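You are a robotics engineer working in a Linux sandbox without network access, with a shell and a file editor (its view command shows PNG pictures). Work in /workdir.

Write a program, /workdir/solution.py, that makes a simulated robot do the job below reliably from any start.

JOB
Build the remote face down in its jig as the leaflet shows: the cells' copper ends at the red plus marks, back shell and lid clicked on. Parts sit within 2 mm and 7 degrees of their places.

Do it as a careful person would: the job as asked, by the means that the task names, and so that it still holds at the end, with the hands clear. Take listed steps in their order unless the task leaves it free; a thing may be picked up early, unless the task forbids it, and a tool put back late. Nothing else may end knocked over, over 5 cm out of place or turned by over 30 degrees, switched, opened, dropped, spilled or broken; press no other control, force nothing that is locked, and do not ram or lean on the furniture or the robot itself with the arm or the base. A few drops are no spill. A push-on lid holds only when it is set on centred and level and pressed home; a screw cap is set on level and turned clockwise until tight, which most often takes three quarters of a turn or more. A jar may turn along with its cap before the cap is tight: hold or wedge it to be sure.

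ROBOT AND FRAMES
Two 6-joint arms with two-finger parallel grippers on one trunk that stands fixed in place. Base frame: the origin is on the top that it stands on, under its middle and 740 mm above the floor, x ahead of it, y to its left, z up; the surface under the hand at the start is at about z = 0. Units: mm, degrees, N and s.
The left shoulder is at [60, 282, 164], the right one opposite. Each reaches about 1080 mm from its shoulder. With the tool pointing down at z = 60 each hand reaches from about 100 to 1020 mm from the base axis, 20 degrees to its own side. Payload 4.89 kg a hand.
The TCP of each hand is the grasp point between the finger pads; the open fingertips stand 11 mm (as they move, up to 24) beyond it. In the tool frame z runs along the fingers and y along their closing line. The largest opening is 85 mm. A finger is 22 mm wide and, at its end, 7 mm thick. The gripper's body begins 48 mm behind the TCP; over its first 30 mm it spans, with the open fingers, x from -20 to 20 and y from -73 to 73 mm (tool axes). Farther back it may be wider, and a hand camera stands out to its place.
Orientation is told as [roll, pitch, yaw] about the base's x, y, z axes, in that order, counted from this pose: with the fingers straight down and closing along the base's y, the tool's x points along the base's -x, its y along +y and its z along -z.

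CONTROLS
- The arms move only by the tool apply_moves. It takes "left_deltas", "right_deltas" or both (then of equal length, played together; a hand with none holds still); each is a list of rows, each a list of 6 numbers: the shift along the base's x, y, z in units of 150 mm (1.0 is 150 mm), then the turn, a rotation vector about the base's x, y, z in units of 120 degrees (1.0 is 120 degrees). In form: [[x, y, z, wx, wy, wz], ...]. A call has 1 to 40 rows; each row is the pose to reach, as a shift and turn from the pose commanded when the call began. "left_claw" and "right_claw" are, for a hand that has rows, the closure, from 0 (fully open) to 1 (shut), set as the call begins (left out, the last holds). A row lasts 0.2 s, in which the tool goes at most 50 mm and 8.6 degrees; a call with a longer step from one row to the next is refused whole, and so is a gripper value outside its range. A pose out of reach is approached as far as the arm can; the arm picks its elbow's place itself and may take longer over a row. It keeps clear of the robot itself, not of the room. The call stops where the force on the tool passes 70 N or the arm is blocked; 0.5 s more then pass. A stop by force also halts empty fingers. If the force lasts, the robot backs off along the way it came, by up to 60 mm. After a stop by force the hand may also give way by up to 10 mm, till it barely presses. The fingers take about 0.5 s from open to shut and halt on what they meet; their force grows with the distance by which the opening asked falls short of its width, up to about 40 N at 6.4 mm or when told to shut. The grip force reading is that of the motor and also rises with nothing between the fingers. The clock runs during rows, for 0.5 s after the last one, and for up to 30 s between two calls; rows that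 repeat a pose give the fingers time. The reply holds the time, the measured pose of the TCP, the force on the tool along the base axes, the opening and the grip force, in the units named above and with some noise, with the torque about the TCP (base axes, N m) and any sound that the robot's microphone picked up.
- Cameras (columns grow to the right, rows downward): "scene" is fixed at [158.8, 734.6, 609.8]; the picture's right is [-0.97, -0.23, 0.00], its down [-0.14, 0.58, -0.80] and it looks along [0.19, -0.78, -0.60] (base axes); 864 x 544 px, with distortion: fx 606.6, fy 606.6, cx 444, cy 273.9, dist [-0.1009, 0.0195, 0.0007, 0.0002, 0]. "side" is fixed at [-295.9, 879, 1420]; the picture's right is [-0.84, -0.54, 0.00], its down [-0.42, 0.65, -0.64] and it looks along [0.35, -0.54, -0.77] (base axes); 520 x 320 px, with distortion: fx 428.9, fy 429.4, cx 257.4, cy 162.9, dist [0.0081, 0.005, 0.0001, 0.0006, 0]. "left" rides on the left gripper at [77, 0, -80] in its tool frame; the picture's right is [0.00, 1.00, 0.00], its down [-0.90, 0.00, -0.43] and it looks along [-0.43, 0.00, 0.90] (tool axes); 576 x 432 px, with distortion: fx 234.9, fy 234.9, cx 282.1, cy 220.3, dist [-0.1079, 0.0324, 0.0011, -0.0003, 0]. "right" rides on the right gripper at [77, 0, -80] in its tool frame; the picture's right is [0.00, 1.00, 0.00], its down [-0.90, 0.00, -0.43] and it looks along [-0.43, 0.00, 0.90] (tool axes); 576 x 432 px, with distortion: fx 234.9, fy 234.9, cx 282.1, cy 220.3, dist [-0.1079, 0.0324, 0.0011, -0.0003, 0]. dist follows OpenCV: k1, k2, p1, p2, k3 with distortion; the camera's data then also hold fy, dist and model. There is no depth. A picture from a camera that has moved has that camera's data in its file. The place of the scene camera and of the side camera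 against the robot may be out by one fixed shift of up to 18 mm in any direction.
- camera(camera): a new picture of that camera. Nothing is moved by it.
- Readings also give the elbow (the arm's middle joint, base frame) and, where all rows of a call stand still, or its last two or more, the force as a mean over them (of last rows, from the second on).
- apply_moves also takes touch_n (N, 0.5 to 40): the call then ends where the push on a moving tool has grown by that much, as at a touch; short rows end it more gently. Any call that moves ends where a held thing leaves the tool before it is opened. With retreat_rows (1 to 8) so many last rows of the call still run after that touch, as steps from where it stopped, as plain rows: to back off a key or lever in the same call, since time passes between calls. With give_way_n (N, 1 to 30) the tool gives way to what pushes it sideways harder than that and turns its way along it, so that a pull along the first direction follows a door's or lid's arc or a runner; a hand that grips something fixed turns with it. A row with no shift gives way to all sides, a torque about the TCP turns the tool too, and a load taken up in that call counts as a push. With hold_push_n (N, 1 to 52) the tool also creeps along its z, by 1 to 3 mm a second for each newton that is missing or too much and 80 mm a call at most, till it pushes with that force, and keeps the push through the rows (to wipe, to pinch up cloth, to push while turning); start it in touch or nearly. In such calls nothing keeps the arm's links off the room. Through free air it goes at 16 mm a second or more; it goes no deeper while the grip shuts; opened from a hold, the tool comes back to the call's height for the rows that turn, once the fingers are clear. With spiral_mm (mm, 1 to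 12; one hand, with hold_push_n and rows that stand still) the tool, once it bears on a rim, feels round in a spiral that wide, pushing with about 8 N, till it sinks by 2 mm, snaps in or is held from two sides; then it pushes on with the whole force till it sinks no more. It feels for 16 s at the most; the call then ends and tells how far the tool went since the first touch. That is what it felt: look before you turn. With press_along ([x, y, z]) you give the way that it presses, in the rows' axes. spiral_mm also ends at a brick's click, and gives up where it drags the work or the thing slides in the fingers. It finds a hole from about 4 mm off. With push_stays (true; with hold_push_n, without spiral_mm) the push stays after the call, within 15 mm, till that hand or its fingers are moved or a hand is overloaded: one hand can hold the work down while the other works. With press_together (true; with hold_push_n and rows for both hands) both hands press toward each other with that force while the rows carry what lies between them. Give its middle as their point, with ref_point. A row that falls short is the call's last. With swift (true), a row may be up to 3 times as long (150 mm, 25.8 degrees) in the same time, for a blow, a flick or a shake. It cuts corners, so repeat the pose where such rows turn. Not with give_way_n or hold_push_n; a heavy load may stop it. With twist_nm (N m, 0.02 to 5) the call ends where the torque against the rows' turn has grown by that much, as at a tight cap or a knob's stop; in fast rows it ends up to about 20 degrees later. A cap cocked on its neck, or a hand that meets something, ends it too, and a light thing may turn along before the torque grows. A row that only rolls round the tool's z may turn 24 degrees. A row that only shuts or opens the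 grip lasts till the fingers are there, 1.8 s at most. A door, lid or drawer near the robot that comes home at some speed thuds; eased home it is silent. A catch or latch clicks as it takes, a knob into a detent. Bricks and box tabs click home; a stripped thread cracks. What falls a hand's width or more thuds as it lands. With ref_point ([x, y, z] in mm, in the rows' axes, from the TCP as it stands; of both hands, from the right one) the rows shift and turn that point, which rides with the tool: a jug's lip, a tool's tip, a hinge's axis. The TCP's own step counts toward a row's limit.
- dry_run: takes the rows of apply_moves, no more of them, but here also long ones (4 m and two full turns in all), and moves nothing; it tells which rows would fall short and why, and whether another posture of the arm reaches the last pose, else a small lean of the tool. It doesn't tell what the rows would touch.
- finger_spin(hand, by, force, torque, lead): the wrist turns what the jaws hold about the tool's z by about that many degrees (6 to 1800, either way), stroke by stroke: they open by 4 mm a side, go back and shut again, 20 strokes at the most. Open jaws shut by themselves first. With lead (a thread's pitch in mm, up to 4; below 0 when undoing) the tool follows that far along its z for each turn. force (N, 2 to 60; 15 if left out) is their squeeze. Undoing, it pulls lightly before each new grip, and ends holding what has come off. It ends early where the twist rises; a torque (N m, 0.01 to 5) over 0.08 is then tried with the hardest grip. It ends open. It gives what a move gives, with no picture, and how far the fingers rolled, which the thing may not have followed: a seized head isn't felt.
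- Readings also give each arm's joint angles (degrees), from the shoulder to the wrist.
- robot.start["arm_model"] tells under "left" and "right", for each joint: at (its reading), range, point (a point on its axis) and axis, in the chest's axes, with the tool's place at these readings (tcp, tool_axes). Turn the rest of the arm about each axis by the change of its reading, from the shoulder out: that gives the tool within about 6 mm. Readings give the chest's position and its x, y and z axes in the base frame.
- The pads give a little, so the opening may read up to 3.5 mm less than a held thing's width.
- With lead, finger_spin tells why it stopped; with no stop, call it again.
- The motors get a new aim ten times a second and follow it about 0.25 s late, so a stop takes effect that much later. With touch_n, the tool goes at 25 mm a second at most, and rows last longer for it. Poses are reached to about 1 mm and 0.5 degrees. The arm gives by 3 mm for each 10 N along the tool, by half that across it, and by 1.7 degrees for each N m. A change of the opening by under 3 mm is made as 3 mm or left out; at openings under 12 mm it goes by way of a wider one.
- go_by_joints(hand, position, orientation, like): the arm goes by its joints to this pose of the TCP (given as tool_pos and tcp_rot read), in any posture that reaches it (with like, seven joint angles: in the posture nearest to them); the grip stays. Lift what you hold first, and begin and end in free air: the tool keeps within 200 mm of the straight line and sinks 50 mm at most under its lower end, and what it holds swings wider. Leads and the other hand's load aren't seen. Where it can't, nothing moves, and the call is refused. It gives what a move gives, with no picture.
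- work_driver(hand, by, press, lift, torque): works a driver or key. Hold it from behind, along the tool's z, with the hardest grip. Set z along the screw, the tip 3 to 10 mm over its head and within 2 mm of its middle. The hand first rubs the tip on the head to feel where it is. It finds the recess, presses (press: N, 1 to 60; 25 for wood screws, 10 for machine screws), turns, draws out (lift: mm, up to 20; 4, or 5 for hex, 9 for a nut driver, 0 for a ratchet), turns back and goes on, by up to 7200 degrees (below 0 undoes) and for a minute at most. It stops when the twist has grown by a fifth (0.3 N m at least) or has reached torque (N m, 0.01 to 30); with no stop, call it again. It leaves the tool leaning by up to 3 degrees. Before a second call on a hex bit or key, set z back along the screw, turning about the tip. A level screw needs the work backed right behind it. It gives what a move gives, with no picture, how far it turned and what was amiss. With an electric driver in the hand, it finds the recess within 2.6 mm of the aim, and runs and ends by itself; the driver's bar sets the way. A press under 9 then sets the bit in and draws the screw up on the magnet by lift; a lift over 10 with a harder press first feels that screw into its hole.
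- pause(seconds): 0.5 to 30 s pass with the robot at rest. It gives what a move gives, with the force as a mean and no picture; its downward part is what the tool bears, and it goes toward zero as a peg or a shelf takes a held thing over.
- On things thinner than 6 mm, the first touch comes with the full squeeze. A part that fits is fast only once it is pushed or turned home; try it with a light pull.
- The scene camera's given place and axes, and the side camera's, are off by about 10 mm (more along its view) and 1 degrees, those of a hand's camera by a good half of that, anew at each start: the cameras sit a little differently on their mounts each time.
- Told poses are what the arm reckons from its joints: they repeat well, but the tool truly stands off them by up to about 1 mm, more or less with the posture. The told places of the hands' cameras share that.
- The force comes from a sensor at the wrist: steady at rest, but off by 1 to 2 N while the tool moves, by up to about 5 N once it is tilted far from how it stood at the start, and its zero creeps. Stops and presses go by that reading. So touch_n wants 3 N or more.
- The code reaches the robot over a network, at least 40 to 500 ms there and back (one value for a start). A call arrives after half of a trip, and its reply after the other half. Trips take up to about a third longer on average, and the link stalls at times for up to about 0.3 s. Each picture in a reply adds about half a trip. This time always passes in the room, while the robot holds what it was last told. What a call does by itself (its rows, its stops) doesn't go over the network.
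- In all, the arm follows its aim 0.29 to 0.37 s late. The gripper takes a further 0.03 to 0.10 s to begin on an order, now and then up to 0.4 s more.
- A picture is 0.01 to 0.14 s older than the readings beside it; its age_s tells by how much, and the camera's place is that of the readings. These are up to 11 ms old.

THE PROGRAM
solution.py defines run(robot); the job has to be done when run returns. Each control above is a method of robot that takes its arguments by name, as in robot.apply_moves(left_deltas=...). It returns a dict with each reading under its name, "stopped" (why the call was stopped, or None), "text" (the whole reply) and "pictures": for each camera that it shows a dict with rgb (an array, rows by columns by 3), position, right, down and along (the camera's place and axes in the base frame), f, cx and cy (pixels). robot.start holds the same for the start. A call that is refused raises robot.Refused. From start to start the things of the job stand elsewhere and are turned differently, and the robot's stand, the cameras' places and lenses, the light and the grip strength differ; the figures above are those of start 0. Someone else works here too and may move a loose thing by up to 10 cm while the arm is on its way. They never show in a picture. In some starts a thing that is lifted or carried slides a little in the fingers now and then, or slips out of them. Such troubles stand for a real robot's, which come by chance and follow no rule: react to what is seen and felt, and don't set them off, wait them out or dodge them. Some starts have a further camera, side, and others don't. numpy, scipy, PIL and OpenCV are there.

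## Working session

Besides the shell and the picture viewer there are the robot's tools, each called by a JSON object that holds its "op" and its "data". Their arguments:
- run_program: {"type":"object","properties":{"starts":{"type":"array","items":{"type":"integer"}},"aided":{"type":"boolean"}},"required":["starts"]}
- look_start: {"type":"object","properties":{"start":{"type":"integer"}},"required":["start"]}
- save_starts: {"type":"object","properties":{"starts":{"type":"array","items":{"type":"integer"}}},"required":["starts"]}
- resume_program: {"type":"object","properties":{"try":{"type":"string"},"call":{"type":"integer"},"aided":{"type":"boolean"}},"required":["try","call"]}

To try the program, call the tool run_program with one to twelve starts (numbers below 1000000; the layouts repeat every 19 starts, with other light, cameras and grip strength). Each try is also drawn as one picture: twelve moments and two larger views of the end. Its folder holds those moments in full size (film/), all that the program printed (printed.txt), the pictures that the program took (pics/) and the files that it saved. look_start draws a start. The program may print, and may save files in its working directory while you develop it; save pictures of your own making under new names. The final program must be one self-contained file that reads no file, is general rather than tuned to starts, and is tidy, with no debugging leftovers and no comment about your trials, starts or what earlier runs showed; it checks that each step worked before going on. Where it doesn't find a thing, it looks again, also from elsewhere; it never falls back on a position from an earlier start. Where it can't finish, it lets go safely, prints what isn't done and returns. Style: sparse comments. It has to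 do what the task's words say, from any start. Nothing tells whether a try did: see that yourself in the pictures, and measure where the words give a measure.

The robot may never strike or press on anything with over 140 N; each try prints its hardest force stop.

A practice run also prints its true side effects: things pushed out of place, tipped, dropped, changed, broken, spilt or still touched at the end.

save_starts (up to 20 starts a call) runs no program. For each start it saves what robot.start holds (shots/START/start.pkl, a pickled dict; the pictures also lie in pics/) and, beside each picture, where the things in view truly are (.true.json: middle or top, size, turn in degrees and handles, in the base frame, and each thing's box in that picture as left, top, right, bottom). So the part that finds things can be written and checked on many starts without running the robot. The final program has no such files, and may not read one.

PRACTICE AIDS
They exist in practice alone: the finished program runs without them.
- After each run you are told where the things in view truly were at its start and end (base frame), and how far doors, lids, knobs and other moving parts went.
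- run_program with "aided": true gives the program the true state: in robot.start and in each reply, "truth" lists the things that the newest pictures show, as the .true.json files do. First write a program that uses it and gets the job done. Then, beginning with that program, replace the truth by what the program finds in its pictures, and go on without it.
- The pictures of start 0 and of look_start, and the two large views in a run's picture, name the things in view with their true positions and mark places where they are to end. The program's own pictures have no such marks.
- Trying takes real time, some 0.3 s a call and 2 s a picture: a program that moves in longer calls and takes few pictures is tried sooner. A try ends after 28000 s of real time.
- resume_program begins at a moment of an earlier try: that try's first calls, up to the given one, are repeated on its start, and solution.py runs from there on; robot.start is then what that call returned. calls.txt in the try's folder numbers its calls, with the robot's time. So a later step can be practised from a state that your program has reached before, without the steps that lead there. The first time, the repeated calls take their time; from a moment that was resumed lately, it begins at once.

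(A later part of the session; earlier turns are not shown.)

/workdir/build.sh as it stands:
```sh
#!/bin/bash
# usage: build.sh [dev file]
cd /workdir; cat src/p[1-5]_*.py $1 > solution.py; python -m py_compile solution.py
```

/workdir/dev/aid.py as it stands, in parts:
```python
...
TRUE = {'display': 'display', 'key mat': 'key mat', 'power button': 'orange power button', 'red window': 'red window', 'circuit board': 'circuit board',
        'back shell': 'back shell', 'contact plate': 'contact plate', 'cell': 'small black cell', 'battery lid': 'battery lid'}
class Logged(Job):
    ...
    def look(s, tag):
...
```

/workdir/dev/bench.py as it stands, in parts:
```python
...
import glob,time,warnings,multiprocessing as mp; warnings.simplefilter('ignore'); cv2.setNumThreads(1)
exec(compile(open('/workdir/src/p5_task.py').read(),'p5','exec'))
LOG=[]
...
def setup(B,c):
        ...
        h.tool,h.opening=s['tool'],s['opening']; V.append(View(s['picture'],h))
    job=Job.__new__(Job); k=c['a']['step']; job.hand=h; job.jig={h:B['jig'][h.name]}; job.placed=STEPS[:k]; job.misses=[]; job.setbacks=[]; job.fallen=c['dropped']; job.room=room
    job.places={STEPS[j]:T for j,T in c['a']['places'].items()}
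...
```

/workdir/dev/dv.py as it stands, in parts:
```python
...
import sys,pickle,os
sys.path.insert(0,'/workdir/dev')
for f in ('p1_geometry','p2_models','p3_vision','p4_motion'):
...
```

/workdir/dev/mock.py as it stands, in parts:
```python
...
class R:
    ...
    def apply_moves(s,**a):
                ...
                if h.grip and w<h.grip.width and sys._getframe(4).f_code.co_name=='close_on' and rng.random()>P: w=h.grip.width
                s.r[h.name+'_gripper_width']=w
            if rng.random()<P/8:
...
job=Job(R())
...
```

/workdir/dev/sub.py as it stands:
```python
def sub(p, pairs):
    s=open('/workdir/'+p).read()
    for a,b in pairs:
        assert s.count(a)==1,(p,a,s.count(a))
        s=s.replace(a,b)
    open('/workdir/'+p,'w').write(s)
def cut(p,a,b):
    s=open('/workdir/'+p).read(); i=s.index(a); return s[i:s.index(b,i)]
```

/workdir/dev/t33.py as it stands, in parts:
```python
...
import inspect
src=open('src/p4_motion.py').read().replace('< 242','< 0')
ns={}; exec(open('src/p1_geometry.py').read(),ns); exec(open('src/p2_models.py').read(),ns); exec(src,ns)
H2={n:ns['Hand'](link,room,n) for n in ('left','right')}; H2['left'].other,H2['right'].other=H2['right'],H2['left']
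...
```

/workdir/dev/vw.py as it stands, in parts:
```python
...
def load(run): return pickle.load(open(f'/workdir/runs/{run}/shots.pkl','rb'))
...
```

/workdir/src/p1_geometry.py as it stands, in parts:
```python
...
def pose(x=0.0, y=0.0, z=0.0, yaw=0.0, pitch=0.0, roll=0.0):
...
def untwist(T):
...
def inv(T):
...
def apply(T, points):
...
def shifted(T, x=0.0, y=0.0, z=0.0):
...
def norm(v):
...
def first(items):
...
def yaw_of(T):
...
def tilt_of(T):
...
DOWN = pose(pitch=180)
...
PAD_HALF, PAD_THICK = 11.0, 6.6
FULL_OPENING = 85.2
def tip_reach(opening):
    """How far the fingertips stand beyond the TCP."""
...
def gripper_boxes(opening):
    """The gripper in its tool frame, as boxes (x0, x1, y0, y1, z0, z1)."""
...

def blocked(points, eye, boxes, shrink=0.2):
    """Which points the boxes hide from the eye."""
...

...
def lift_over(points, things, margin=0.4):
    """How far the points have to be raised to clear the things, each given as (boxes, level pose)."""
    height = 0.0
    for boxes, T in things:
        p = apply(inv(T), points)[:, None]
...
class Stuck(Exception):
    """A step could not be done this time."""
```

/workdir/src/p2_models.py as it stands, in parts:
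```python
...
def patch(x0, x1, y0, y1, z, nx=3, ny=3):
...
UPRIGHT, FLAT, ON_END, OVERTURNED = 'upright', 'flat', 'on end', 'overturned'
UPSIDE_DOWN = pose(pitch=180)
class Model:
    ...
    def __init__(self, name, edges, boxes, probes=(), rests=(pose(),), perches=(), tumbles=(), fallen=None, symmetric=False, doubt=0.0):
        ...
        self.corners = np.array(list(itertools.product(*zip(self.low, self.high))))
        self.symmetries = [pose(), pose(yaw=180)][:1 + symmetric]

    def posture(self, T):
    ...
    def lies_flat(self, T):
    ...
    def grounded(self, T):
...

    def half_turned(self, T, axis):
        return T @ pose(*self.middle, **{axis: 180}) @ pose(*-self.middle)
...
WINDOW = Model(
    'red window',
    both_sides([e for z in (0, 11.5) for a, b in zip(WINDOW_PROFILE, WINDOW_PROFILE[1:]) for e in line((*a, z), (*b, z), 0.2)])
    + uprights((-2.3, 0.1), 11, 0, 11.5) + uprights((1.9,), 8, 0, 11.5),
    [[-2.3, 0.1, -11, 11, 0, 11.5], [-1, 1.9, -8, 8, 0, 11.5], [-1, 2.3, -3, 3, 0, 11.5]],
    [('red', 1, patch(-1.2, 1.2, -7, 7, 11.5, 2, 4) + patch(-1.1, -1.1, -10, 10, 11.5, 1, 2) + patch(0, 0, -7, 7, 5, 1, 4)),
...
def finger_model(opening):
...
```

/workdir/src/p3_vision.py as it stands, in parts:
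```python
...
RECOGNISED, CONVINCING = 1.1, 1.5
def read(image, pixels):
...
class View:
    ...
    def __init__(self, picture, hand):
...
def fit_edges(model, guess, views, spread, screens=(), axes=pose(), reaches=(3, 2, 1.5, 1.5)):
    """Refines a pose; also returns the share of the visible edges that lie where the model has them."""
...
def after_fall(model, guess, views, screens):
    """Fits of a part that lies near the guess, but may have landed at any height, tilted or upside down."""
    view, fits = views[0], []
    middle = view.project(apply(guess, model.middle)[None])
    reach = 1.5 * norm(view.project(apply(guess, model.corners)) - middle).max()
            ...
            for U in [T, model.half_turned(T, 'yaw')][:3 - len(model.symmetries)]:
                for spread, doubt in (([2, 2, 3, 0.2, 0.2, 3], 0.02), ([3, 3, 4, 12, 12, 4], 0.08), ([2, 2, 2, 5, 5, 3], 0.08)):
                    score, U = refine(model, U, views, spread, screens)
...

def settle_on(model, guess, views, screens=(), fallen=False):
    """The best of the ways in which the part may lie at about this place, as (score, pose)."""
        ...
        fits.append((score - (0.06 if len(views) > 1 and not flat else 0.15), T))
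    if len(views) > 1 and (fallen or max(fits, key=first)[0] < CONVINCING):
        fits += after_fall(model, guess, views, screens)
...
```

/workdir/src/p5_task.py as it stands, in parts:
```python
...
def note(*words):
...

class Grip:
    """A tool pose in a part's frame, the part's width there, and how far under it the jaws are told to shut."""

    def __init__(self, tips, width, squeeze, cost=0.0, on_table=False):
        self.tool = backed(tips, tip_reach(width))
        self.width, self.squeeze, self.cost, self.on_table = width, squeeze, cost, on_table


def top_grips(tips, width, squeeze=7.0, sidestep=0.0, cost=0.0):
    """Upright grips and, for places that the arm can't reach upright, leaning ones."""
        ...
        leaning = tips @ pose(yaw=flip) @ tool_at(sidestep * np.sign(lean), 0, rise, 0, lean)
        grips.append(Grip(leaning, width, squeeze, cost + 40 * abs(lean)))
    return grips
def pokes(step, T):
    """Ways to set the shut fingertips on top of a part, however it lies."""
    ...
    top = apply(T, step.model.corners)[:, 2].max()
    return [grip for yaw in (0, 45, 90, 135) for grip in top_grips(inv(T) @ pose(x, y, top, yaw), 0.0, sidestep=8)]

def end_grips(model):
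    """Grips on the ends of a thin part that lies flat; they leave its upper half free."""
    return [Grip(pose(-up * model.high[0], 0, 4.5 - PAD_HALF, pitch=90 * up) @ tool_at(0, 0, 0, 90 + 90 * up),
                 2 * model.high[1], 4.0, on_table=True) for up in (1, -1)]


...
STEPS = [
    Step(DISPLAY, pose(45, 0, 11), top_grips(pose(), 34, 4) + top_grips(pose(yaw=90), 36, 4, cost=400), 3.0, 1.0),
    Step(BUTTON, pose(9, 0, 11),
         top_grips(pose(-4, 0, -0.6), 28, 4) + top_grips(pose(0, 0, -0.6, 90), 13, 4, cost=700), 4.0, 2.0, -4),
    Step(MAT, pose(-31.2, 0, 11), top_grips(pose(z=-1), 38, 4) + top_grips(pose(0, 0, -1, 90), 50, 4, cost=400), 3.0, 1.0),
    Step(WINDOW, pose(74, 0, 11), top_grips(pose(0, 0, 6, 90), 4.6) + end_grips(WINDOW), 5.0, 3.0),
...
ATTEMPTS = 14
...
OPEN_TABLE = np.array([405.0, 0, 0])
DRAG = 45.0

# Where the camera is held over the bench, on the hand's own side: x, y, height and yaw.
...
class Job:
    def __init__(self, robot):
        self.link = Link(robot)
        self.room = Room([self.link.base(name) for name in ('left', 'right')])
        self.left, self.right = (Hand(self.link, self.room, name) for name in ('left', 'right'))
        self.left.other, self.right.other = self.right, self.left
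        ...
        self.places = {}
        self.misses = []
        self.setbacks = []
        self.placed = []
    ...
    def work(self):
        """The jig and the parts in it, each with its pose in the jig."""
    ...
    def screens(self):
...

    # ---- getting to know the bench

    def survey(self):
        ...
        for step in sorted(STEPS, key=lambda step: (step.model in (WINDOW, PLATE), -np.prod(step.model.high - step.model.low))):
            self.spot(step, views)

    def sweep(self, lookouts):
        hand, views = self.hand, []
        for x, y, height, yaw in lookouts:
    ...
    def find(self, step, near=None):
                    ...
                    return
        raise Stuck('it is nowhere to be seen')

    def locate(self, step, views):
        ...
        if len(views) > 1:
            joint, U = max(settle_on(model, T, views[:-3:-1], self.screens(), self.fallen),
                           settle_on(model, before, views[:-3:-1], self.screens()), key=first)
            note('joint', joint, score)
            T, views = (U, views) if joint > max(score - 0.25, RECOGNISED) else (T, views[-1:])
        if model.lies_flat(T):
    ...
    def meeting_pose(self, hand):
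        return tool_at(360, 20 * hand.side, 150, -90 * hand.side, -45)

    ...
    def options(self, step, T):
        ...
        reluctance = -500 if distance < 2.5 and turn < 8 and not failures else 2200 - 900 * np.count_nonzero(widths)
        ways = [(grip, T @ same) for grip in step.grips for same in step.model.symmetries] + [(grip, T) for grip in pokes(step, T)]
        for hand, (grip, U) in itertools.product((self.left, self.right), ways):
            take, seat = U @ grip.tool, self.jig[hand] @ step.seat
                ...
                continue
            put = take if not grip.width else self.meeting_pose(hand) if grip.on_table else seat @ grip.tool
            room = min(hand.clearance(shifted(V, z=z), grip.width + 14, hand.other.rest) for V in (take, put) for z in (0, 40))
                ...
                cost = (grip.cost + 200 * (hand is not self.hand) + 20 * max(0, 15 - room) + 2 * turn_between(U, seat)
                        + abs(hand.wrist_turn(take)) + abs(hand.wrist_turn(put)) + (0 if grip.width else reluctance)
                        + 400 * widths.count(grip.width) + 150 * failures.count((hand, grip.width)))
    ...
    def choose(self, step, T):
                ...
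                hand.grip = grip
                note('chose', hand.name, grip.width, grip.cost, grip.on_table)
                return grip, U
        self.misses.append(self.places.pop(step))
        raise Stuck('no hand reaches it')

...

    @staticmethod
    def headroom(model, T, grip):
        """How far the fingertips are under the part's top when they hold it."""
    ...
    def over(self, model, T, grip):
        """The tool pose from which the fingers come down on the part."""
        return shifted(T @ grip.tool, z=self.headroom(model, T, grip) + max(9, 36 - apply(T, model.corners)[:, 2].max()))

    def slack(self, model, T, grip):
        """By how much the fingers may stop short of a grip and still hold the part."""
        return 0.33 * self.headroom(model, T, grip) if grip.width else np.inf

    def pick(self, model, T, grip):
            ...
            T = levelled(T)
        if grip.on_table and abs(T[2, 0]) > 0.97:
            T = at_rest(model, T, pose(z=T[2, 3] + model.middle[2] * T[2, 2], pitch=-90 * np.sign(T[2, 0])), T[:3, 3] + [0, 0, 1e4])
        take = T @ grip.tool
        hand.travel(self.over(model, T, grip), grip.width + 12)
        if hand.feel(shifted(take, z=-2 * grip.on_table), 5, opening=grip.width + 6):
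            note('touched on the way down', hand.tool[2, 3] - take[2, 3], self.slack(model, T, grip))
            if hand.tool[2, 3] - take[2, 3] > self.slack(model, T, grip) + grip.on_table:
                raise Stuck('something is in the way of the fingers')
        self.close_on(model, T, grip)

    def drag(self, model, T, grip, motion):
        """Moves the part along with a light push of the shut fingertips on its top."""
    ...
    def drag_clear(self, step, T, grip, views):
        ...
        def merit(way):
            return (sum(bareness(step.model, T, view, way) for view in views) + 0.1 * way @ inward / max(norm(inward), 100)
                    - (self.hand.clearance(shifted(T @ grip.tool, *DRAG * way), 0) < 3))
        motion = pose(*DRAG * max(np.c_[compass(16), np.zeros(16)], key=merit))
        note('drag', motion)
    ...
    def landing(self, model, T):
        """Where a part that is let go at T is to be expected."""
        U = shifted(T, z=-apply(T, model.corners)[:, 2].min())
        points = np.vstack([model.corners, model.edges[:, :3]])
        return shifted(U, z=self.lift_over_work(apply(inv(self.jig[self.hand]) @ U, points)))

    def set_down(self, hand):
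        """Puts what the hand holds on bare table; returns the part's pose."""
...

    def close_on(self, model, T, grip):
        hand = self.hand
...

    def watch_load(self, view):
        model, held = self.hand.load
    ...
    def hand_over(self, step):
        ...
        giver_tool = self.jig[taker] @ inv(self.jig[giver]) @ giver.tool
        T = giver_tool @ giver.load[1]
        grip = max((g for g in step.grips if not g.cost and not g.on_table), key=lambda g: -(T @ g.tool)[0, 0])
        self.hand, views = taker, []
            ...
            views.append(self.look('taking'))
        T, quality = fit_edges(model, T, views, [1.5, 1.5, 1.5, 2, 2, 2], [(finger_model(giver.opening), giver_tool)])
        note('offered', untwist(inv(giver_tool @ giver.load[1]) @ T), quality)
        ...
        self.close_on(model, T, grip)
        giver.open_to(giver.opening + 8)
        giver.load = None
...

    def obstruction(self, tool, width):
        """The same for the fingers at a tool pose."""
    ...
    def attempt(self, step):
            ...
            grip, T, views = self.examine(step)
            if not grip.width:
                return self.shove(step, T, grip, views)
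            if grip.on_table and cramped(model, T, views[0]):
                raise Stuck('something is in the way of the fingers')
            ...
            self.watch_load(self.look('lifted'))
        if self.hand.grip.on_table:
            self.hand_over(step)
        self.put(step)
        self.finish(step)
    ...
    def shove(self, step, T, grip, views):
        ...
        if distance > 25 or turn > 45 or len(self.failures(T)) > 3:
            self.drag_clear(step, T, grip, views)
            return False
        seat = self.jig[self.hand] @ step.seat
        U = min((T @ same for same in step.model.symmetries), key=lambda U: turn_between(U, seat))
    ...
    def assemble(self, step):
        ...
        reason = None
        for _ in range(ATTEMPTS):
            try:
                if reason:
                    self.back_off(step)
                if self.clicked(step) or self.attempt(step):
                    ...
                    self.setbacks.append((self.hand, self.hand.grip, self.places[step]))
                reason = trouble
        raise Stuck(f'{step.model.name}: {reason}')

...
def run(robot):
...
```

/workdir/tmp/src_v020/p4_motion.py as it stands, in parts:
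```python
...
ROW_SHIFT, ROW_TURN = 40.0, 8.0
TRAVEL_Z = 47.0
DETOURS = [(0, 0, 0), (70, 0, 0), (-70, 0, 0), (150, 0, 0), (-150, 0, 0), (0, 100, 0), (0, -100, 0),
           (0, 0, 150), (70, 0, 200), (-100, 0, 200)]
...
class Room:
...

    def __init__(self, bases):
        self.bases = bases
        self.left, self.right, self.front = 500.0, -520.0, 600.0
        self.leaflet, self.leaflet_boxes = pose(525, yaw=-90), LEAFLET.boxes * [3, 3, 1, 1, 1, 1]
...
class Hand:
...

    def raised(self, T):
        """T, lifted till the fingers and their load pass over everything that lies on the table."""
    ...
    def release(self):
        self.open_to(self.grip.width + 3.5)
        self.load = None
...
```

View /workdir/tmp/a.png

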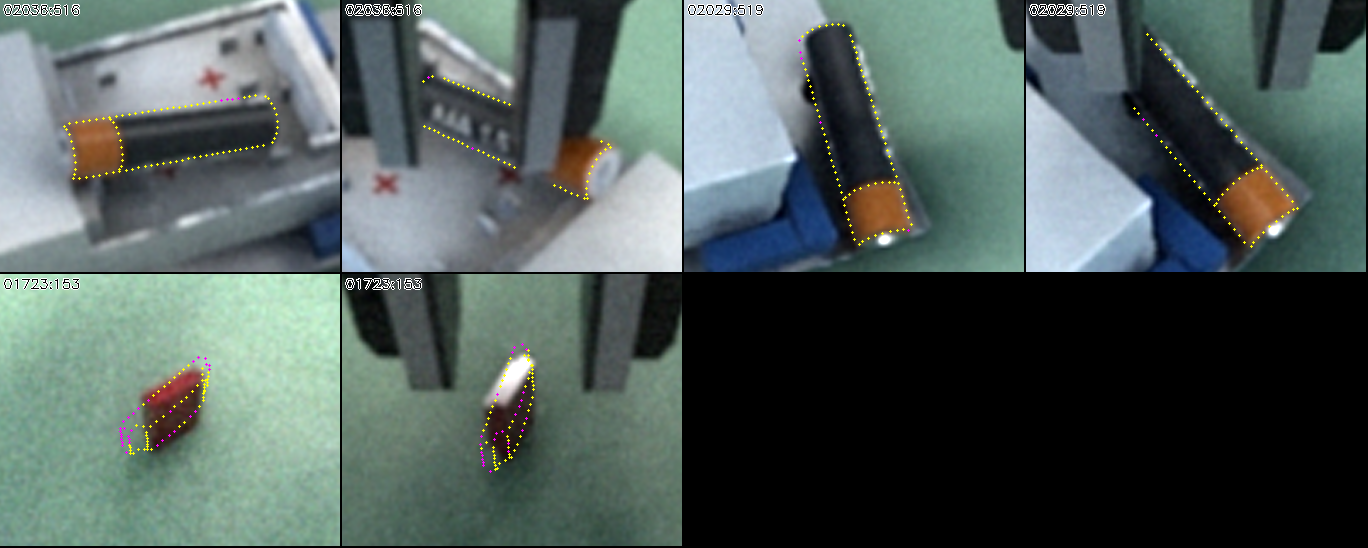

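```bash
cd /workdir; cat > /tmp/e4.py <<'E'
import sys; sys.path.insert(0,'/workdir/dev')
from sub import sub,cut
sub('src/p1_geometry.py',[
('''    """A step could not be done this time."""
''','''    """A step could not be done this time."""


class Lost(Stuck):
    """A part was not found anywhere on the bench."""
'''),
('''def blocked(''','''def lattice(box, spacing=20.0):
    """Points that span a box."""
    axes = [np.linspace(low, high, 2 + int((high - low) / spacing)) for low, high in np.reshape(box, (3, 2))]
    return np.array(list(itertools.product(*axes)))


def blocked('''),
])
sub('src/p2_models.py',[
('''        self.symmetries = [''','''        self.hull = lattice(np.c_[self.low, self.high])
        self.symmetries = ['''),
('''    def half_turned(''','''    def footprint(self, T):
        """An upright box round the part, and its frame."""
        frame = pose(*T[:2, 3], 0, yaw_of(T))
        corners = apply(inv(frame) @ T, self.corners)
        return np.c_[corners.min(0), corners.max(0)].reshape(1, 6), frame

    def half_turned('''),
])
sub('src/p3_vision.py',[
('''    view, fits = views[0], []
''','''    view, fits, tilted = views[0], [], 0.18 if model.lies_flat(guess) else 0.08
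'''),
('''([3, 3, 4, 12, 12, 4], 0.08), ([2, 2, 2, 5, 5, 3], 0.08)''','''([3, 3, 4, 12, 12, 4], tilted), ([2, 2, 2, 5, 5, 3], tilted)'''),
('def settle_on(model, guess, views, screens=(), fallen=False):','def settle_on(model, guess, views, screens=(), disturbed=False):'),
('(fallen or max(','(disturbed or max('),
])
sub('src/p4_motion.py',[
('''TRAVEL_Z = 47.0
''','''TRAVEL_Z, STANDS_Z, CARRY_GAP = 47.0, 17.0, 7.0
'''),
('''    def __init__(self, bases):
        self.bases = bases
''','''    def __init__(self, bases, things=list):
        self.bases, self.things = bases, things
'''),
(cut('src/p4_motion.py','    def raised(self, T):','    @staticmethod\n    def rows'),
'''    def underside(self, T):
        """Points of the gripper and its load that may come near the bench."""
        model, held = self.load
        points = [lattice(box, 60) for box in gripper_boxes(self.grip.width)] + [lattice([-42, 42, -42, 42, -280, -150], 45)]
        return apply(T, np.vstack(points + [apply(held, model.hull)]))

    def lift(self, T):
        """How far T has to be raised to pass over what lies on the bench. A load is kept low, so that it can't fall far."""
        if not self.load:
            return max(0.0, TRAVEL_Z - apply(T, patch(-PAD_HALF, PAD_HALF, -20, 20, tip_reach(0), 2, 2))[:, 2].min())
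        points = self.underside(T) - [0, 0, CARRY_GAP]
        return max(STANDS_Z - points[:, 2].min(), lift_over(points, self.room.things(), 12))

    def raised(self, T):
        return shifted(T, z=self.lift(T))

    def ways_across(self, A, B):
        """Yields paths from A to B; a load goes beside the work rather than along over it."""
        ways = (self.between(A, B, ROW_SHIFT * (0.6 if self.load else 1), detour=detour) for detour in DETOURS)
        if self.load and norm(B[:2, 3] - A[:2, 3]) > 100:
            things = self.room.things()
            beside = self.between(A, B, 0.7 * ROW_SHIFT, detour=np.r_[(B - A)[:2, 3] / 4 + [70, 0], 0])

            def exposure(way):
                return sum(lift_over((T @ self.load[1])[None, :3, 3] * [1, 1, 0], things, 10) > 0 for T in way)
            ways = itertools.chain(sorted([next(ways), beside], key=exposure), ways)
        for way in ways:
            lifts = ndimage.maximum_filter1d([self.lift(T) for T in [A] + way], 3)
            yield [shifted(T, z=z) for T, z in zip([A] + way, lifts)]

    def route(self, goal, start=None, other_at=None, opening=None):
        """Poses that lead up, across and down to the goal, or None where every way is blocked."""
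        start = self.tool if start is None else start
        A, B = self.raised(start), self.raised(goal)
        ends = min(self.clearance(T, opening, other_at) for T in (A, B))
        best, most = None, min(0.0, self.clearance(A, opening, other_at) - 1)
        for across in self.ways_across(A, B):
            room = min(self.clearance(T, opening, other_at) for T in across[1:])
            if room > most:
                best, most = across, room
            if room >= min(25, ends - 3):
                break
        if best is None:
            return None
        up = self.between(start, best[0], 15) if best[0][2, 3] > start[2, 3] + 0.5 else []
        down = self.between(best[-1], goal, 15) if best[-1][2, 3] > goal[2, 3] + 0.01 else []
        return up + best[1:] + down

'''),
('self.open_to(self.grip.width + 3.5)','self.open_to(self.grip.width + 3)'),
])
P='src/p5_task.py'
sub(P,[
('''class Grip:
''','''PUT, HAND_OVER, TURN_OVER, DRAG = 'put', 'hand over', 'turn over', 'drag'


class Grip:
'''),
('''    def __init__(self, tips, width, squeeze, cost=0.0, on_table=False):
        self.tool = backed(tips, tip_reach(width))
        self.width, self.squeeze, self.cost, self.on_table = width, squeeze, cost, on_table
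''','''    def __init__(self, tips, width, squeeze, cost, use):
        self.tool = backed(tips, tip_reach(width))
        self.width, self.squeeze, self.cost, self.use = width, squeeze, cost, use
        self.on_table = use in (HAND_OVER, TURN_OVER)
'''),
('sidestep=0.0, cost=0.0):','sidestep=0.0, cost=0.0, use=PUT):'),
('cost + 40 * abs(lean)))','cost + 40 * abs(lean), use))'),
('0.0, sidestep=8)]','0.0, sidestep=8, use=DRAG)]'),
('''4.0, on_table=True) for up in (1, -1)]
''','''4.0, 0, HAND_OVER) for up in (1, -1)]


def turning_grips(model):
    """Grips on an end of a part that lies upside down; the more they lean, the farther it can be turned."""
    grips = []
    for quarter, lean in itertools.product(range(4), (-30, -15, 0)):
        length, width = model.high[quarter % 2], 2 * model.high[1 - quarter % 2]
        corner = pose(z=model.high[2]) @ UPSIDE_DOWN @ pose(yaw=90 * quarter) @ tool_at(-0.75 * length, 0, lean / 30, 0, lean)
        grips.append(Grip(corner @ pose(-PAD_HALF), width, 5.0, 30 * (30 + lean + width - 2 * model.high[:2].min()), TURN_OVER))
    return grips
'''),
('''DRAG = 45.0
''','''DRAG_LENGTH = 45.0
TURNING_LEAN = 80.0
'''),
('*DRAG * way','*DRAG_LENGTH * way'),('pose(*DRAG * max','pose(*DRAG_LENGTH * max'),
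('''for name in ('left', 'right')])
        self.left''','''for name in ('left', 'right')], self.things)
        self.left'''),
('''        self.misses = []
''','''        self.stands = []
        self.disturbed = False
        self.misses = []
'''),
('''    # ---- getting to know the bench
''','''    def things(self):
        """What a carried part has to pass over, as boxes with their frames."""
        waiting = [step.model.footprint(self.places[step]) for step in STEPS[len(self.placed) + 1:] if step in self.places]
        return [(model.boxes, T) for model, T in self.screens()] + waiting

    # ---- getting to know the bench
'''),
('''            self.spot(step, views)

''','''            self.spot(step, views)
        self.stands = [(np.array([[-70, 70, -70, 70, 0, STANDS_Z]]), pose(*T[:2, 3])) for T in self.places.values() if T[2, 3] > 10]

'''),
("raise Stuck('it is nowhere to be seen')","self.misses = []\n        raise Lost('it is nowhere to be seen')"),
('''            joint, U = max(settle_on(model, T, views[:-3:-1], self.screens(), self.fallen),
                           settle_on(model, before, views[:-3:-1], self.screens()), key=first)
''','''            pair = [views[-1], max(views[:-1], key=lambda view: norm((view.camera - views[-1].camera)[:3, 3]))]
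            joint, U = max(settle_on(model, T, pair, self.screens(), self.disturbed),
                           settle_on(model, before, pair, self.screens()), key=first)
'''),
('max(score - 0.25, RECOGNISED)','max(score - 0.25, RECOGNISED - 0.1)'),
('tool_at(360, 20 * hand.side, 150,','tool_at(375, 20 * hand.side, 90,'),
('''        ways = [(grip, T @ same) for grip in step.grips for same in step.model.symmetries] + [(grip, T) for grip in pokes(step, T)]
''','''        grips = turning_grips(step.model) if step.model.posture(T) == OVERTURNED else step.grips
        ways = [(grip, T @ same) for grip in grips for same in step.model.symmetries] + [(grip, T) for grip in pokes(step, T)]
'''),
('''take if not grip.width else self.meeting_pose(hand) if grip.on_table else seat @ grip.tool''','''{PUT: seat @ grip.tool, HAND_OVER: self.meeting_pose(hand)}.get(grip.use, take)'''),
('(0 if grip.width else reluctance)','reluctance * (grip.use == DRAG)'),
("grip.cost, grip.on_table)\n","grip.cost, grip.use)\n"),
('''        self.misses.append(self.places.pop(step))
        raise Stuck('no hand''','''        self.misses = [miss for miss in self.misses if norm((miss - T)[:2, 3]) > 15] + [self.places.pop(step)]
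        raise Stuck('no hand'''),
('''        return shifted(T @ grip.tool, z=self.headroom(model, T, grip) + max(9, 36 - apply(T, model.corners)[:, 2].max()))
''','''        take = T @ grip.tool
        along_pads = np.array([0, 0, 1]) - take[2, 1] * take[:3, 1]
        height = self.headroom(model, T, grip) + max(9, 36 - apply(T, model.corners)[:, 2].max())
        return shifted(take, *height * along_pads / along_pads[2])
'''),
("if grip.width else np.inf","if grip.use != DRAG else np.inf"),
("if grip.on_table and abs(T[2, 0]) > 0.97:","if grip.use == HAND_OVER and abs(T[2, 0]) > 0.97:"),
('''        U = shifted(T, z=-apply(T, model.corners)[:, 2].min())
''','''        U = model.grounded(T)
'''),
(cut(P,'    def set_down(self, hand):','    def close_on'),
'''    def bare_spots(self):
        """Places on the open table, the freest first."""
        taken = np.array([T[:3, 3] for _, T in self.things() + self.stands])
        spots = [OPEN_TABLE + [x, y, 0] for x in (0, 30) for y in range(-90, 91, 30)]
        return sorted(spots, key=lambda spot: 0.5 * spot[0] - norm(taken - spot).min())

    def set_down(self, hand):
        """Puts what the hand holds on bare table; returns the part's pose."""
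        model, held = hand.load
        tool = tool_at(0, 0, 0, split_turn(hand.tool)[0]) if hand.grip.on_table else hand.tool
        goal = shifted(tool, *self.bare_spots()[0] - apply(tool @ held, model.middle))
        hand.travel(hand.raised(goal))
        hand.feel(shifted(goal, z=-4), 5)
        T = hand.tool @ held
        hand.release()
        return T

    def turning_poses(self):
        """Poses with the tool nearly level and as low as it can be, the best first."""
        hand, poses = self.hand, []
        for (rank, spot), yaw in itertools.product(enumerate(self.bare_spots()), range(-180, 180, 15)):
            T = tool_at(*spot, yaw, TURNING_LEAN)
            points = hand.underside(T)
            T = shifted(T, z=2 + max(-points[:, 2].min(), lift_over(points, self.things() + self.stands, 5)))
            room = min(hand.clearance(T), hand.clearance(hand.raised(T)))
            if room > 0:
                poses.append((T[2, 3] + 0.5 * rank + 0.3 * max(0, 20 - room), T))
        return [T for _, T in sorted(poses, key=first)]

    def turn_over(self, step):
        """Swings the held part up past the vertical and lets it tip onto its right side."""
        hand, (model, held) = self.hand, self.hand.load
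        for T in self.turning_poses()[:12]:
            route = hand.route(T)
            if hand.reaches(FULL_OPENING, route):
                hand.follow(route)
                note('turning', T @ DOWN, T @ held)
                hand.play([hand.tool] * 5, hand.grip.width + 12)
                hand.load = None
                middle = apply(T @ held, model.middle)
                self.places[step] = model.grounded(pose(*middle, split_turn(T)[0]) @ pose(yaw=yaw_of(inv(DOWN) @ held @ UPSIDE_DOWN)))
                return hand.move(shifted(hand.tool, z=40), 10)
        self.places[step] = self.set_down(hand)
        raise Stuck('there is no room to turn it over')

'''),
(cut(P,"        T, quality = fit_edges(model, T, views, [1.5","        giver.open_to(giver.opening + 8)"),
'''        T, quality = fit_edges(model, T, views, [1.5, 1.5, 0.01, 2, 2, 2], [(finger_model(giver.opening), giver_tool)], T)
        note('offered', untwist(inv(giver_tool @ giver.load[1]) @ T), quality)
        taker.grip = grip
        for depth in (1.8, 4.0):
            taker.move(backed(T @ grip.tool, 9), opening=grip.width + 12)
            if taker.feel(backed(T @ grip.tool, -depth), 5, opening=grip.width + 6):
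                note('touched', untwist(inv(T @ grip.tool) @ taker.tool))
            if self.close_on(model, T @ pose(z=-0.7 * depth)):
                break
        else:
            raise Stuck('the other hand did not get it')
'''),
("if not g.cost and not g.on_table)","if not g.cost and g.use == PUT)"),
(cut(P,'    def close_on','    def watch_load'),
'''    def close_on(self, model, T):
        """Shuts the fingers on the part; tells whether they have it."""
        hand, grip = self.hand, self.hand.grip
        hand.open_to(max(0.0, grip.width - grip.squeeze))
        note('grip', untwist(inv(T @ grip.tool) @ hand.tool), hand.opening, hand.read('finger_force'), hand.read('ft_force'))
        hand.load = (model, inv(hand.tool) @ T) if hand.holding else None
        return hand.holding

'''),
('''        self.close_on(model, T, grip)

    def drag(''','''        if not self.close_on(model, T):
            raise Stuck('the fingers did not get it')

    def drag('''),
(cut(P,'        height = 0.0\n        for model, at in self.work()','    def obstruction'),
'''        return lift_over(points, [(model.boxes, at) for model, at in self.work()])

'''),
('''            if not grip.width:
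                return self.shove(step, T, grip, views)
            if grip.on_table and cramped''','''            if grip.use == DRAG:
                return self.shove(step, T, grip, views)
            if grip.use == HAND_OVER and cramped'''),
('''        if self.hand.grip.on_table:
            self.hand_over(step)
''','''        if self.hand.grip.use == TURN_OVER:
            self.turn_over(step)
            return False
        if self.hand.grip.use == HAND_OVER:
            self.hand_over(step)
'''),
('''            self.drag_clear(step, T, grip, views)
''','''            self.drag_clear(step, T, grip, views)
            self.setbacks.append((self.hand, grip, T))
'''),
('''        for _ in range(ATTEMPTS):
            try:
                if reason:
''','''        for attempt in range(ATTEMPTS):
            self.disturbed = attempt > 0
            try:
                if reason:
'''),
('''                reason = trouble
''','''                reason, before = trouble, reason
                if isinstance(reason, Lost) and isinstance(before, Lost):
                    break
'''),
])
E
python /tmp/e4.py && sed -i 's/job.fallen=/job.disturbed=/' dev/bench.py && ./build.sh dev/aid.py && sed -n 50,80p dev/mock.py; cat dev/t35.py | head -40
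```

```text
def cramped(*a): return rng.random()<.3
def survey():
    for h in (job.left,job.right):
        h.mount=np.array(S['mounts'][h.name]); job.jig[h]=np.array(S['jig'][h.name]); T=h.rest if h is job.right else tool_at(380,250,340)
        job.link.robot.r[h.name+'_tool_pos']=T[:3,3].tolist(); job.link.robot.r[h.name+'_tcp_rot']=Rotation.from_matrix((T@DOWN)[:3,:3]).as_euler('xyz',degrees=True).tolist()
    job.link.readings.update(job.link.robot.r); job.hand=job.left
    job.room.left,job.room.right,job.room.front=S['room'][:3]; job.room.leaflet=np.array(S['room'][3]); job.room.leaflet_boxes=LEAFLET.boxes
    job.places=dict(TR)
job.survey=survey
t=time.time(); job.run(); print('calls',job.link.robot.n,round(time.time()-t),'s')
import sys; sys.argv=['x','1','0','015_start9']
src=open('dev/mock.py').read().split('t=time.time(); job.run()')[0]
exec(src); survey()
print(job.room.left,job.room.right)
job.room.right=-700
import multiprocessing as mp
def cell(a):
    k,x,y=a; step=STEPS[k]; out=[]
    for yaw in range(0,180,30):
        T=pose(x,y,step.model.rests[0][2,3],yaw+7)
        o=[c for c in job.options(step,T)]
        out.append((any(c[2].width for c in o),bool(o)))
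    return f'{sum(a for a,b in out)}/{sum(b for a,b in out)}'
for k in (7,1,3):
    print(STEPS[k].model.name); ys=range(-260,-581,-40); print('    ',*[f'{y}' for y in ys])
    with mp.Pool(4) as P:
        for x in (230,200,180,160,130):
            print(x,' ',*[f'{v:4}' for v in P.map(cell,[(k,x,y) for y in ys])])
```

```bash
cd /workdir; cat > /tmp/e5.py <<'E'
import sys; sys.path.insert(0,'/workdir/dev')
from sub import sub,cut
P='src/p5_task.py'
sub(P,[
(cut(P,'            route = hand.route(T)\n','        self.places[step] = self.set_down(hand)\n        raise Stuck(\'there is no room'),
'''            route = hand.route(shifted(T, z=12))
            if hand.reaches(FULL_OPENING, route, [T]):
                hand.follow(route)
                hand.feel(T, 8)
                note('turning', T @ DOWN, hand.tool @ held)
                hand.play([hand.tool] * 5, hand.grip.width + 12)
                hand.load = None
                self.places[step] = model.grounded(pose(*apply(T @ held, model.middle), yaw_of(T @ pose(pitch=70) @ held)))
                return hand.move(shifted(hand.tool, z=40), 10)
'''),
('        T = giver_tool @ giver.load[1]\n','        T = giver_tool @ giver.load[1] @ pose(z=-WRIST_SAG)\n'),
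('for depth in (1.8, 4.0):','for depth in (0.0, 2.3):'),
('backed(T @ grip.tool, -depth)','backed(T @ grip.tool, -0.7 - depth)'),
('T @ pose(z=-0.7 * depth)','T @ pose(z=-depth)'),
('TURNING_LEAN = 80.0\n','TURNING_LEAN = 80.0\nWRIST_SAG = 1.3\n'),
])
E
python /tmp/e5.py; cat > dev/t40.py <<'E'
import sys; sys.argv=['x','1','0',sys.argv[1]]
src=open('dev/mock.py').read().split('t=time.time(); job.run()')[0]
exec(src); survey(); np.set_printoptions(precision=0,suppress=True)
job.stands=[(np.array([[-70, 70, -70, 70, 0, STANDS_Z]]), pose(*T[:2, 3])) for T in job.places.values() if T[2, 3] > 10]
def put(h,T):
    job.link.readings[h.name+'_tool_pos']=T[:3,3].tolist(); job.link.readings[h.name+'_tcp_rot']=Rotation.from_matrix((T@DOWN)[:3,:3]).as_euler('xyz',degrees=True).tolist()
print(sys.argv[3],job.jig[job.left][:2,3],job.room.leaflet[:2,3],round(yaw_of(job.room.leaflet)))
for k in (1,9):
  job.placed=STEPS[:k]; M=STEPS[k].model
  for h in (job.left,job.right):
    job.hand=h; put(h.other,h.other.rest); T=M.grounded(pose(380,30,0,20)@UPSIDE_DOWN)
    g=min(turning_grips(M),key=lambda g:g.cost+abs(h.wrist_turn(T@g.tool))); h.grip=g; put(h,T@g.tool); job.link.readings[h.name+'_gripper_width']=g.width; h.load=M,inv(g.tool)
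    t=time.time(); P=job.turning_poses(); r=[h.route(shifted(U,z=12)) for U in P[:12]]
    print(' ',M.name,h.name,len(P),[(*map(int,U[:3,3]),round(split_turn(U)[0]),x and len(x)) for U,x in zip(P[:3],r)],sum(x is not None for x in r),'low',P and apply(P[0]@h.load[1],M.corners)[:,2].min().round(),'tilt',P and tilt_of(P[0]@h.load[1]).round(),f'{time.time()-t:.1f}s'); h.load=None
for h in (job.left,job.right):
    G=job.meeting_pose(h); T=G@inv(end_grips(WINDOW)[0].tool); grip=max((g for g in STEPS[3].grips if not g.cost and g.use==PUT), key=lambda g: -(T @ g.tool)[0, 0])
    put(h,G); print('  meet',round(h.clearance(G,22,h.other.rest)),[round(h.other.clearance(backed(T@grip.tool,d)@pose(yaw=r*h.other.side),20)) for d,r in((110,0),(40,45),(16,0))],end='')
print()
E
for r in 020_start22 020_start30 020_start36 017_start19 017_start25; do python dev/t40.py $r; done
```

```text
020_start22 [278.  55.] [581. 102.] -104
  power button left 30 [(405, 90, 30, 75, 26), (435, 90, 30, -120, 19), (405, 90, 32, -105, 18)] 12 low 11.0 tilt 70.0 3.1s
  power button right 36 [(405, 90, 30, 90, 17), (435, 90, 30, 120, 17), (435, 90, 30, 135, 18)] 12 low 11.0 tilt 70.0 1.7s
  battery lid left 18 [(405, 30, 48, -120, 26), (405, -90, 48, -90, 23), (405, 60, 48, -120, 26)] 12 low 2.0 tilt 70.0 1.8s
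  battery lid right 19 [(405, 30, 48, 90, 20), (405, 60, 48, 90, 20), (405, 60, 48, 105, 21)] 12 low 2.0 tilt 70.0 1.8s
  meet 44 [71, 47, 31]  meet 44 [89, 47, 31]
020_start30 [279.   6.] [575. -22.] -89
  power button left 50 [(435, 90, 32, -120, 19), (435, 90, 32, -105, 18), (405, 90, 32, -120, 19)] 12 low 14.0 tilt 70.0 3.0s
  power button right 49 [(435, 30, 30, 135, 18), (435, 30, 30, 105, 17), (405, 60, 30, 135, 18)] 12 low 11.0 tilt 70.0 2.5s
  battery lid left 38 [(405, -90, 48, -135, 27), (405, -90, 48, -120, 26), (405, -90, 48, -105, 24)] 12 low 2.0 tilt 70.0 1.9s
  battery lid right 39 [(405, -90, 48, 105, 21), (435, -60, 48, 105, 21), (405, -90, 48, 90, 20)] 12 low 2.0 tilt 70.0 1.9s
  meet 44 [89, 47, 31]  meet 44 [89, 47, 31]
020_start36 [278. -45.] [ 615. -116.] -85
  power button left 71 [(435, -60, 30, -135, 19), (435, -60, 31, -120, 19), (405, -30, 30, -120, 19)] 12 low 11.0 tilt 70.0 1.9s
  power button right 64 [(405, -60, 30, 90, 17), (435, -60, 30, 120, 17), (435, -90, 30, 120, 17)] 12 low 11.0 tilt 70.0 2.6s
  battery lid left 73 [(435, 60, 48, -120, 26), (435, 60, 48, -105, 24), (435, 60, 48, -90, 23)] 12 low 2.0 tilt 70.0 2.0s
  battery lid right 64 [(435, 60, 48, 105, 21), (435, 60, 48, 120, 22), (435, 60, 48, 90, 20)] 12 low 2.0 tilt 70.0 1.8s
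  meet 44 [89, 47, 31]  meet 44 [89, 47, 31]
017_start19 [278. -45.] [611. -25.] -85
  power button left 61 [(435, -90, 30, -90, 17), (435, -60, 30, -105, 18), (435, -60, 30, -90, 17)] 12 low 11.0 tilt 70.0 1.8s
  power button right 59 [(435, -90, 30, 120, 17), (435, -90, 30, -75, 30), (435, -90, 30, 90, 17)] 12 low 11.0 tilt 70.0 2.5s
  battery lid left 64 [(435, 90, 48, -120, 26), (435, 90, 48, -105, 24), (435, 90, 48, -90, 23)] 12 low 2.0 tilt 70.0 1.7s
  battery lid right 61 [(435, 90, 48, 105, 21), (435, 90, 48, 120, 22), (435, 90, 48, 135, 23)] 12 low 2.0 tilt 70.0 1.7s
  meet 44 [89, 47, 31]  meet 44 [89, 47, 31]
017_start25 [228. -44.] [560.  -2.] -86
  power button left 29 [(435, -90, 30, -120, 19), (435, -90, 30, -105, 18), (405, -90, 30, -105, 18)] 12 low 11.0 tilt 70.0 1.8s
  power button right 30 [(435, -90, 30, 120, 17), (405, -90, 30, 120, 17), (405, -90, 30, 135, 18)] 12 low 11.0 tilt 70.0 2.4s
  battery lid left 28 [(405, -90, 48, -105, 24), (405, 90, 48, -105, 24), (405, -60, 48, -105, 24)] 12 low 2.0 tilt 70.0 1.8s
  battery lid right 25 [(405, -90, 48, 105, 21), (405, -90, 48, 120, 22), (405, 90, 48, 105, 21)] 12 low 2.0 tilt 70.0 1.8s
  meet 44 [89, 47, 31]  meet 44 [89, 47, 31]
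```

{"op": "save_starts", "data": {"starts": [38,40]}}

```text
shots/38: start.pkl, pics/000_scene.true.json, pics/000_right.true.json, pics/000_left.true.json, pics/000_side.true.json
shots/40: start.pkl, pics/000_scene.true.json, pics/000_right.true.json, pics/000_left.true.json, pics/000_side.true.json
```

```bash
cd /workdir; for s in 1 2 3; do python dev/mock.py $s 0.12 015_start9 2>&1 | tail -3 | cut -c1-700; done
```

```text
== display | == power button | TROUBLE it does not sit in its place | TROUBLE force | == key mat | == red window | == circuit board | == back shell | == contact plate | TROUBLE the fingers did not get it | == cell | TROUBLE the fingers did not get it | TROUBLE it does not sit in its place | TROUBLE force | == cell | TROUBLE the fingers did not get it | == battery lid | calls 303 29 s
== display | == power button | == key mat | == red window | TROUBLE something is in the way of the fingers | TROUBLE something is in the way of the fingers | TROUBLE the fingers did not get it | TROUBLE force | TROUBLE it does not sit in its place | TROUBLE something is in the way of the fingers | == circuit board | == back shell | TROUBLE force | == contact plate | TROUBLE the fingers did not get it | TROUBLE the fingers did not get it | == cell | == cell | == battery lid | TROUBLE force | TROUBLE it does not sit in its place | TROUBLE the fingers did not get it | calls 420 46 s
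== display | TROUBLE force | == power button | == key mat | == red window | TROUBLE it does not sit in its place | TROUBLE force | == circuit board | TROUBLE force | == back shell | TROUBLE force | == contact plate | TROUBLE force | == cell | == cell | == battery lid | TROUBLE force | calls 259 21 s
```

```bash
cd /workdir; python - <<'E'
import pickle
print([pickle.load(open(f'/workdir/shots/{s}/start.pkl','rb'))['left_tool_pos'] for s in (38,40)])
open('/workdir/dev/x7.py','w').write('''
# practice only: turn parts upside down first
PICS = %r
def flip(job, step):
    grip, T, views = job.examine(step); M = step.model; U = T @ pose(z=M.high[2]) @ UPSIDE_DOWN
    real = job.options
    def options(st, V):
        for hand, g in itertools.product((job.left, job.right), turning_grips(M)):
            take = U @ g.tool
            if g.cost < 400 and g.width < 65 and hand.clearance(take, g.width + 14, hand.other.rest) > 0:
                yield g.cost + abs(hand.wrist_turn(take)) + 200 * (hand is not job.hand), hand, g, U, take, take
    job.options = options; hand0 = job.hand
    try: grip, _ = job.choose(step, T)
    finally: del job.options
    hand = job.hand; take = U @ grip.tool
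    hand.travel(shifted(take, z=30), grip.width + 12); hand.feel(shifted(take, z=-1), 5, opening=grip.width + 7)
    if not job.close_on(M, T): raise Stuck('practice flip missed')
    del job.places[step]
    hand.move(hand.raised(hand.tool), 8); job.turn_over(step)
    P = job.places[step]; job.places[step] = M.grounded(P @ UPSIDE_DOWN)
    for yaw in (0, 80 * hand.side):
        hand.travel(hand.looking_at(P[:3, 3] * [1, 1, 0], 140, yaw, 0), FULL_OPENING); job.look('underside ' + M.name)
        note('flipped', [(t['centre'], t['yaw'], t['tilt']) for t in job.link.readings.get('truth', []) if t['name'] == TRUE[M.name]])
def experiment(job):
    p = job.link.readings['left_tool_pos']; which = [i for i, q in enumerate(PICS) if norm(np.subtract(p, q)) < 0.5]
    job.survey()
    for k in ([(0, 2), (4, 5)][which[0]] if which else (1, 9)):
        note('== flip', k)
        try: flip(job, STEPS[k])
        except Stuck as e:
            note('TROUBLE', e); job.hand.load = None; job.hand.open_to(job.hand.opening + 6); job.hand.move(shifted(job.hand.tool, z=50))
    if not which:
        job.survey = lambda: None; job.run()
''' % [list(pickle.load(open(f'/workdir/shots/{s}/start.pkl','rb'))['left_tool_pos']) for s in (38,40)])
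E
./build.sh "dev/aid.py dev/x7.py"
```

```text
[[602.5, 381.3, 331.0], [573.6, 303.4, 266.1]]
```

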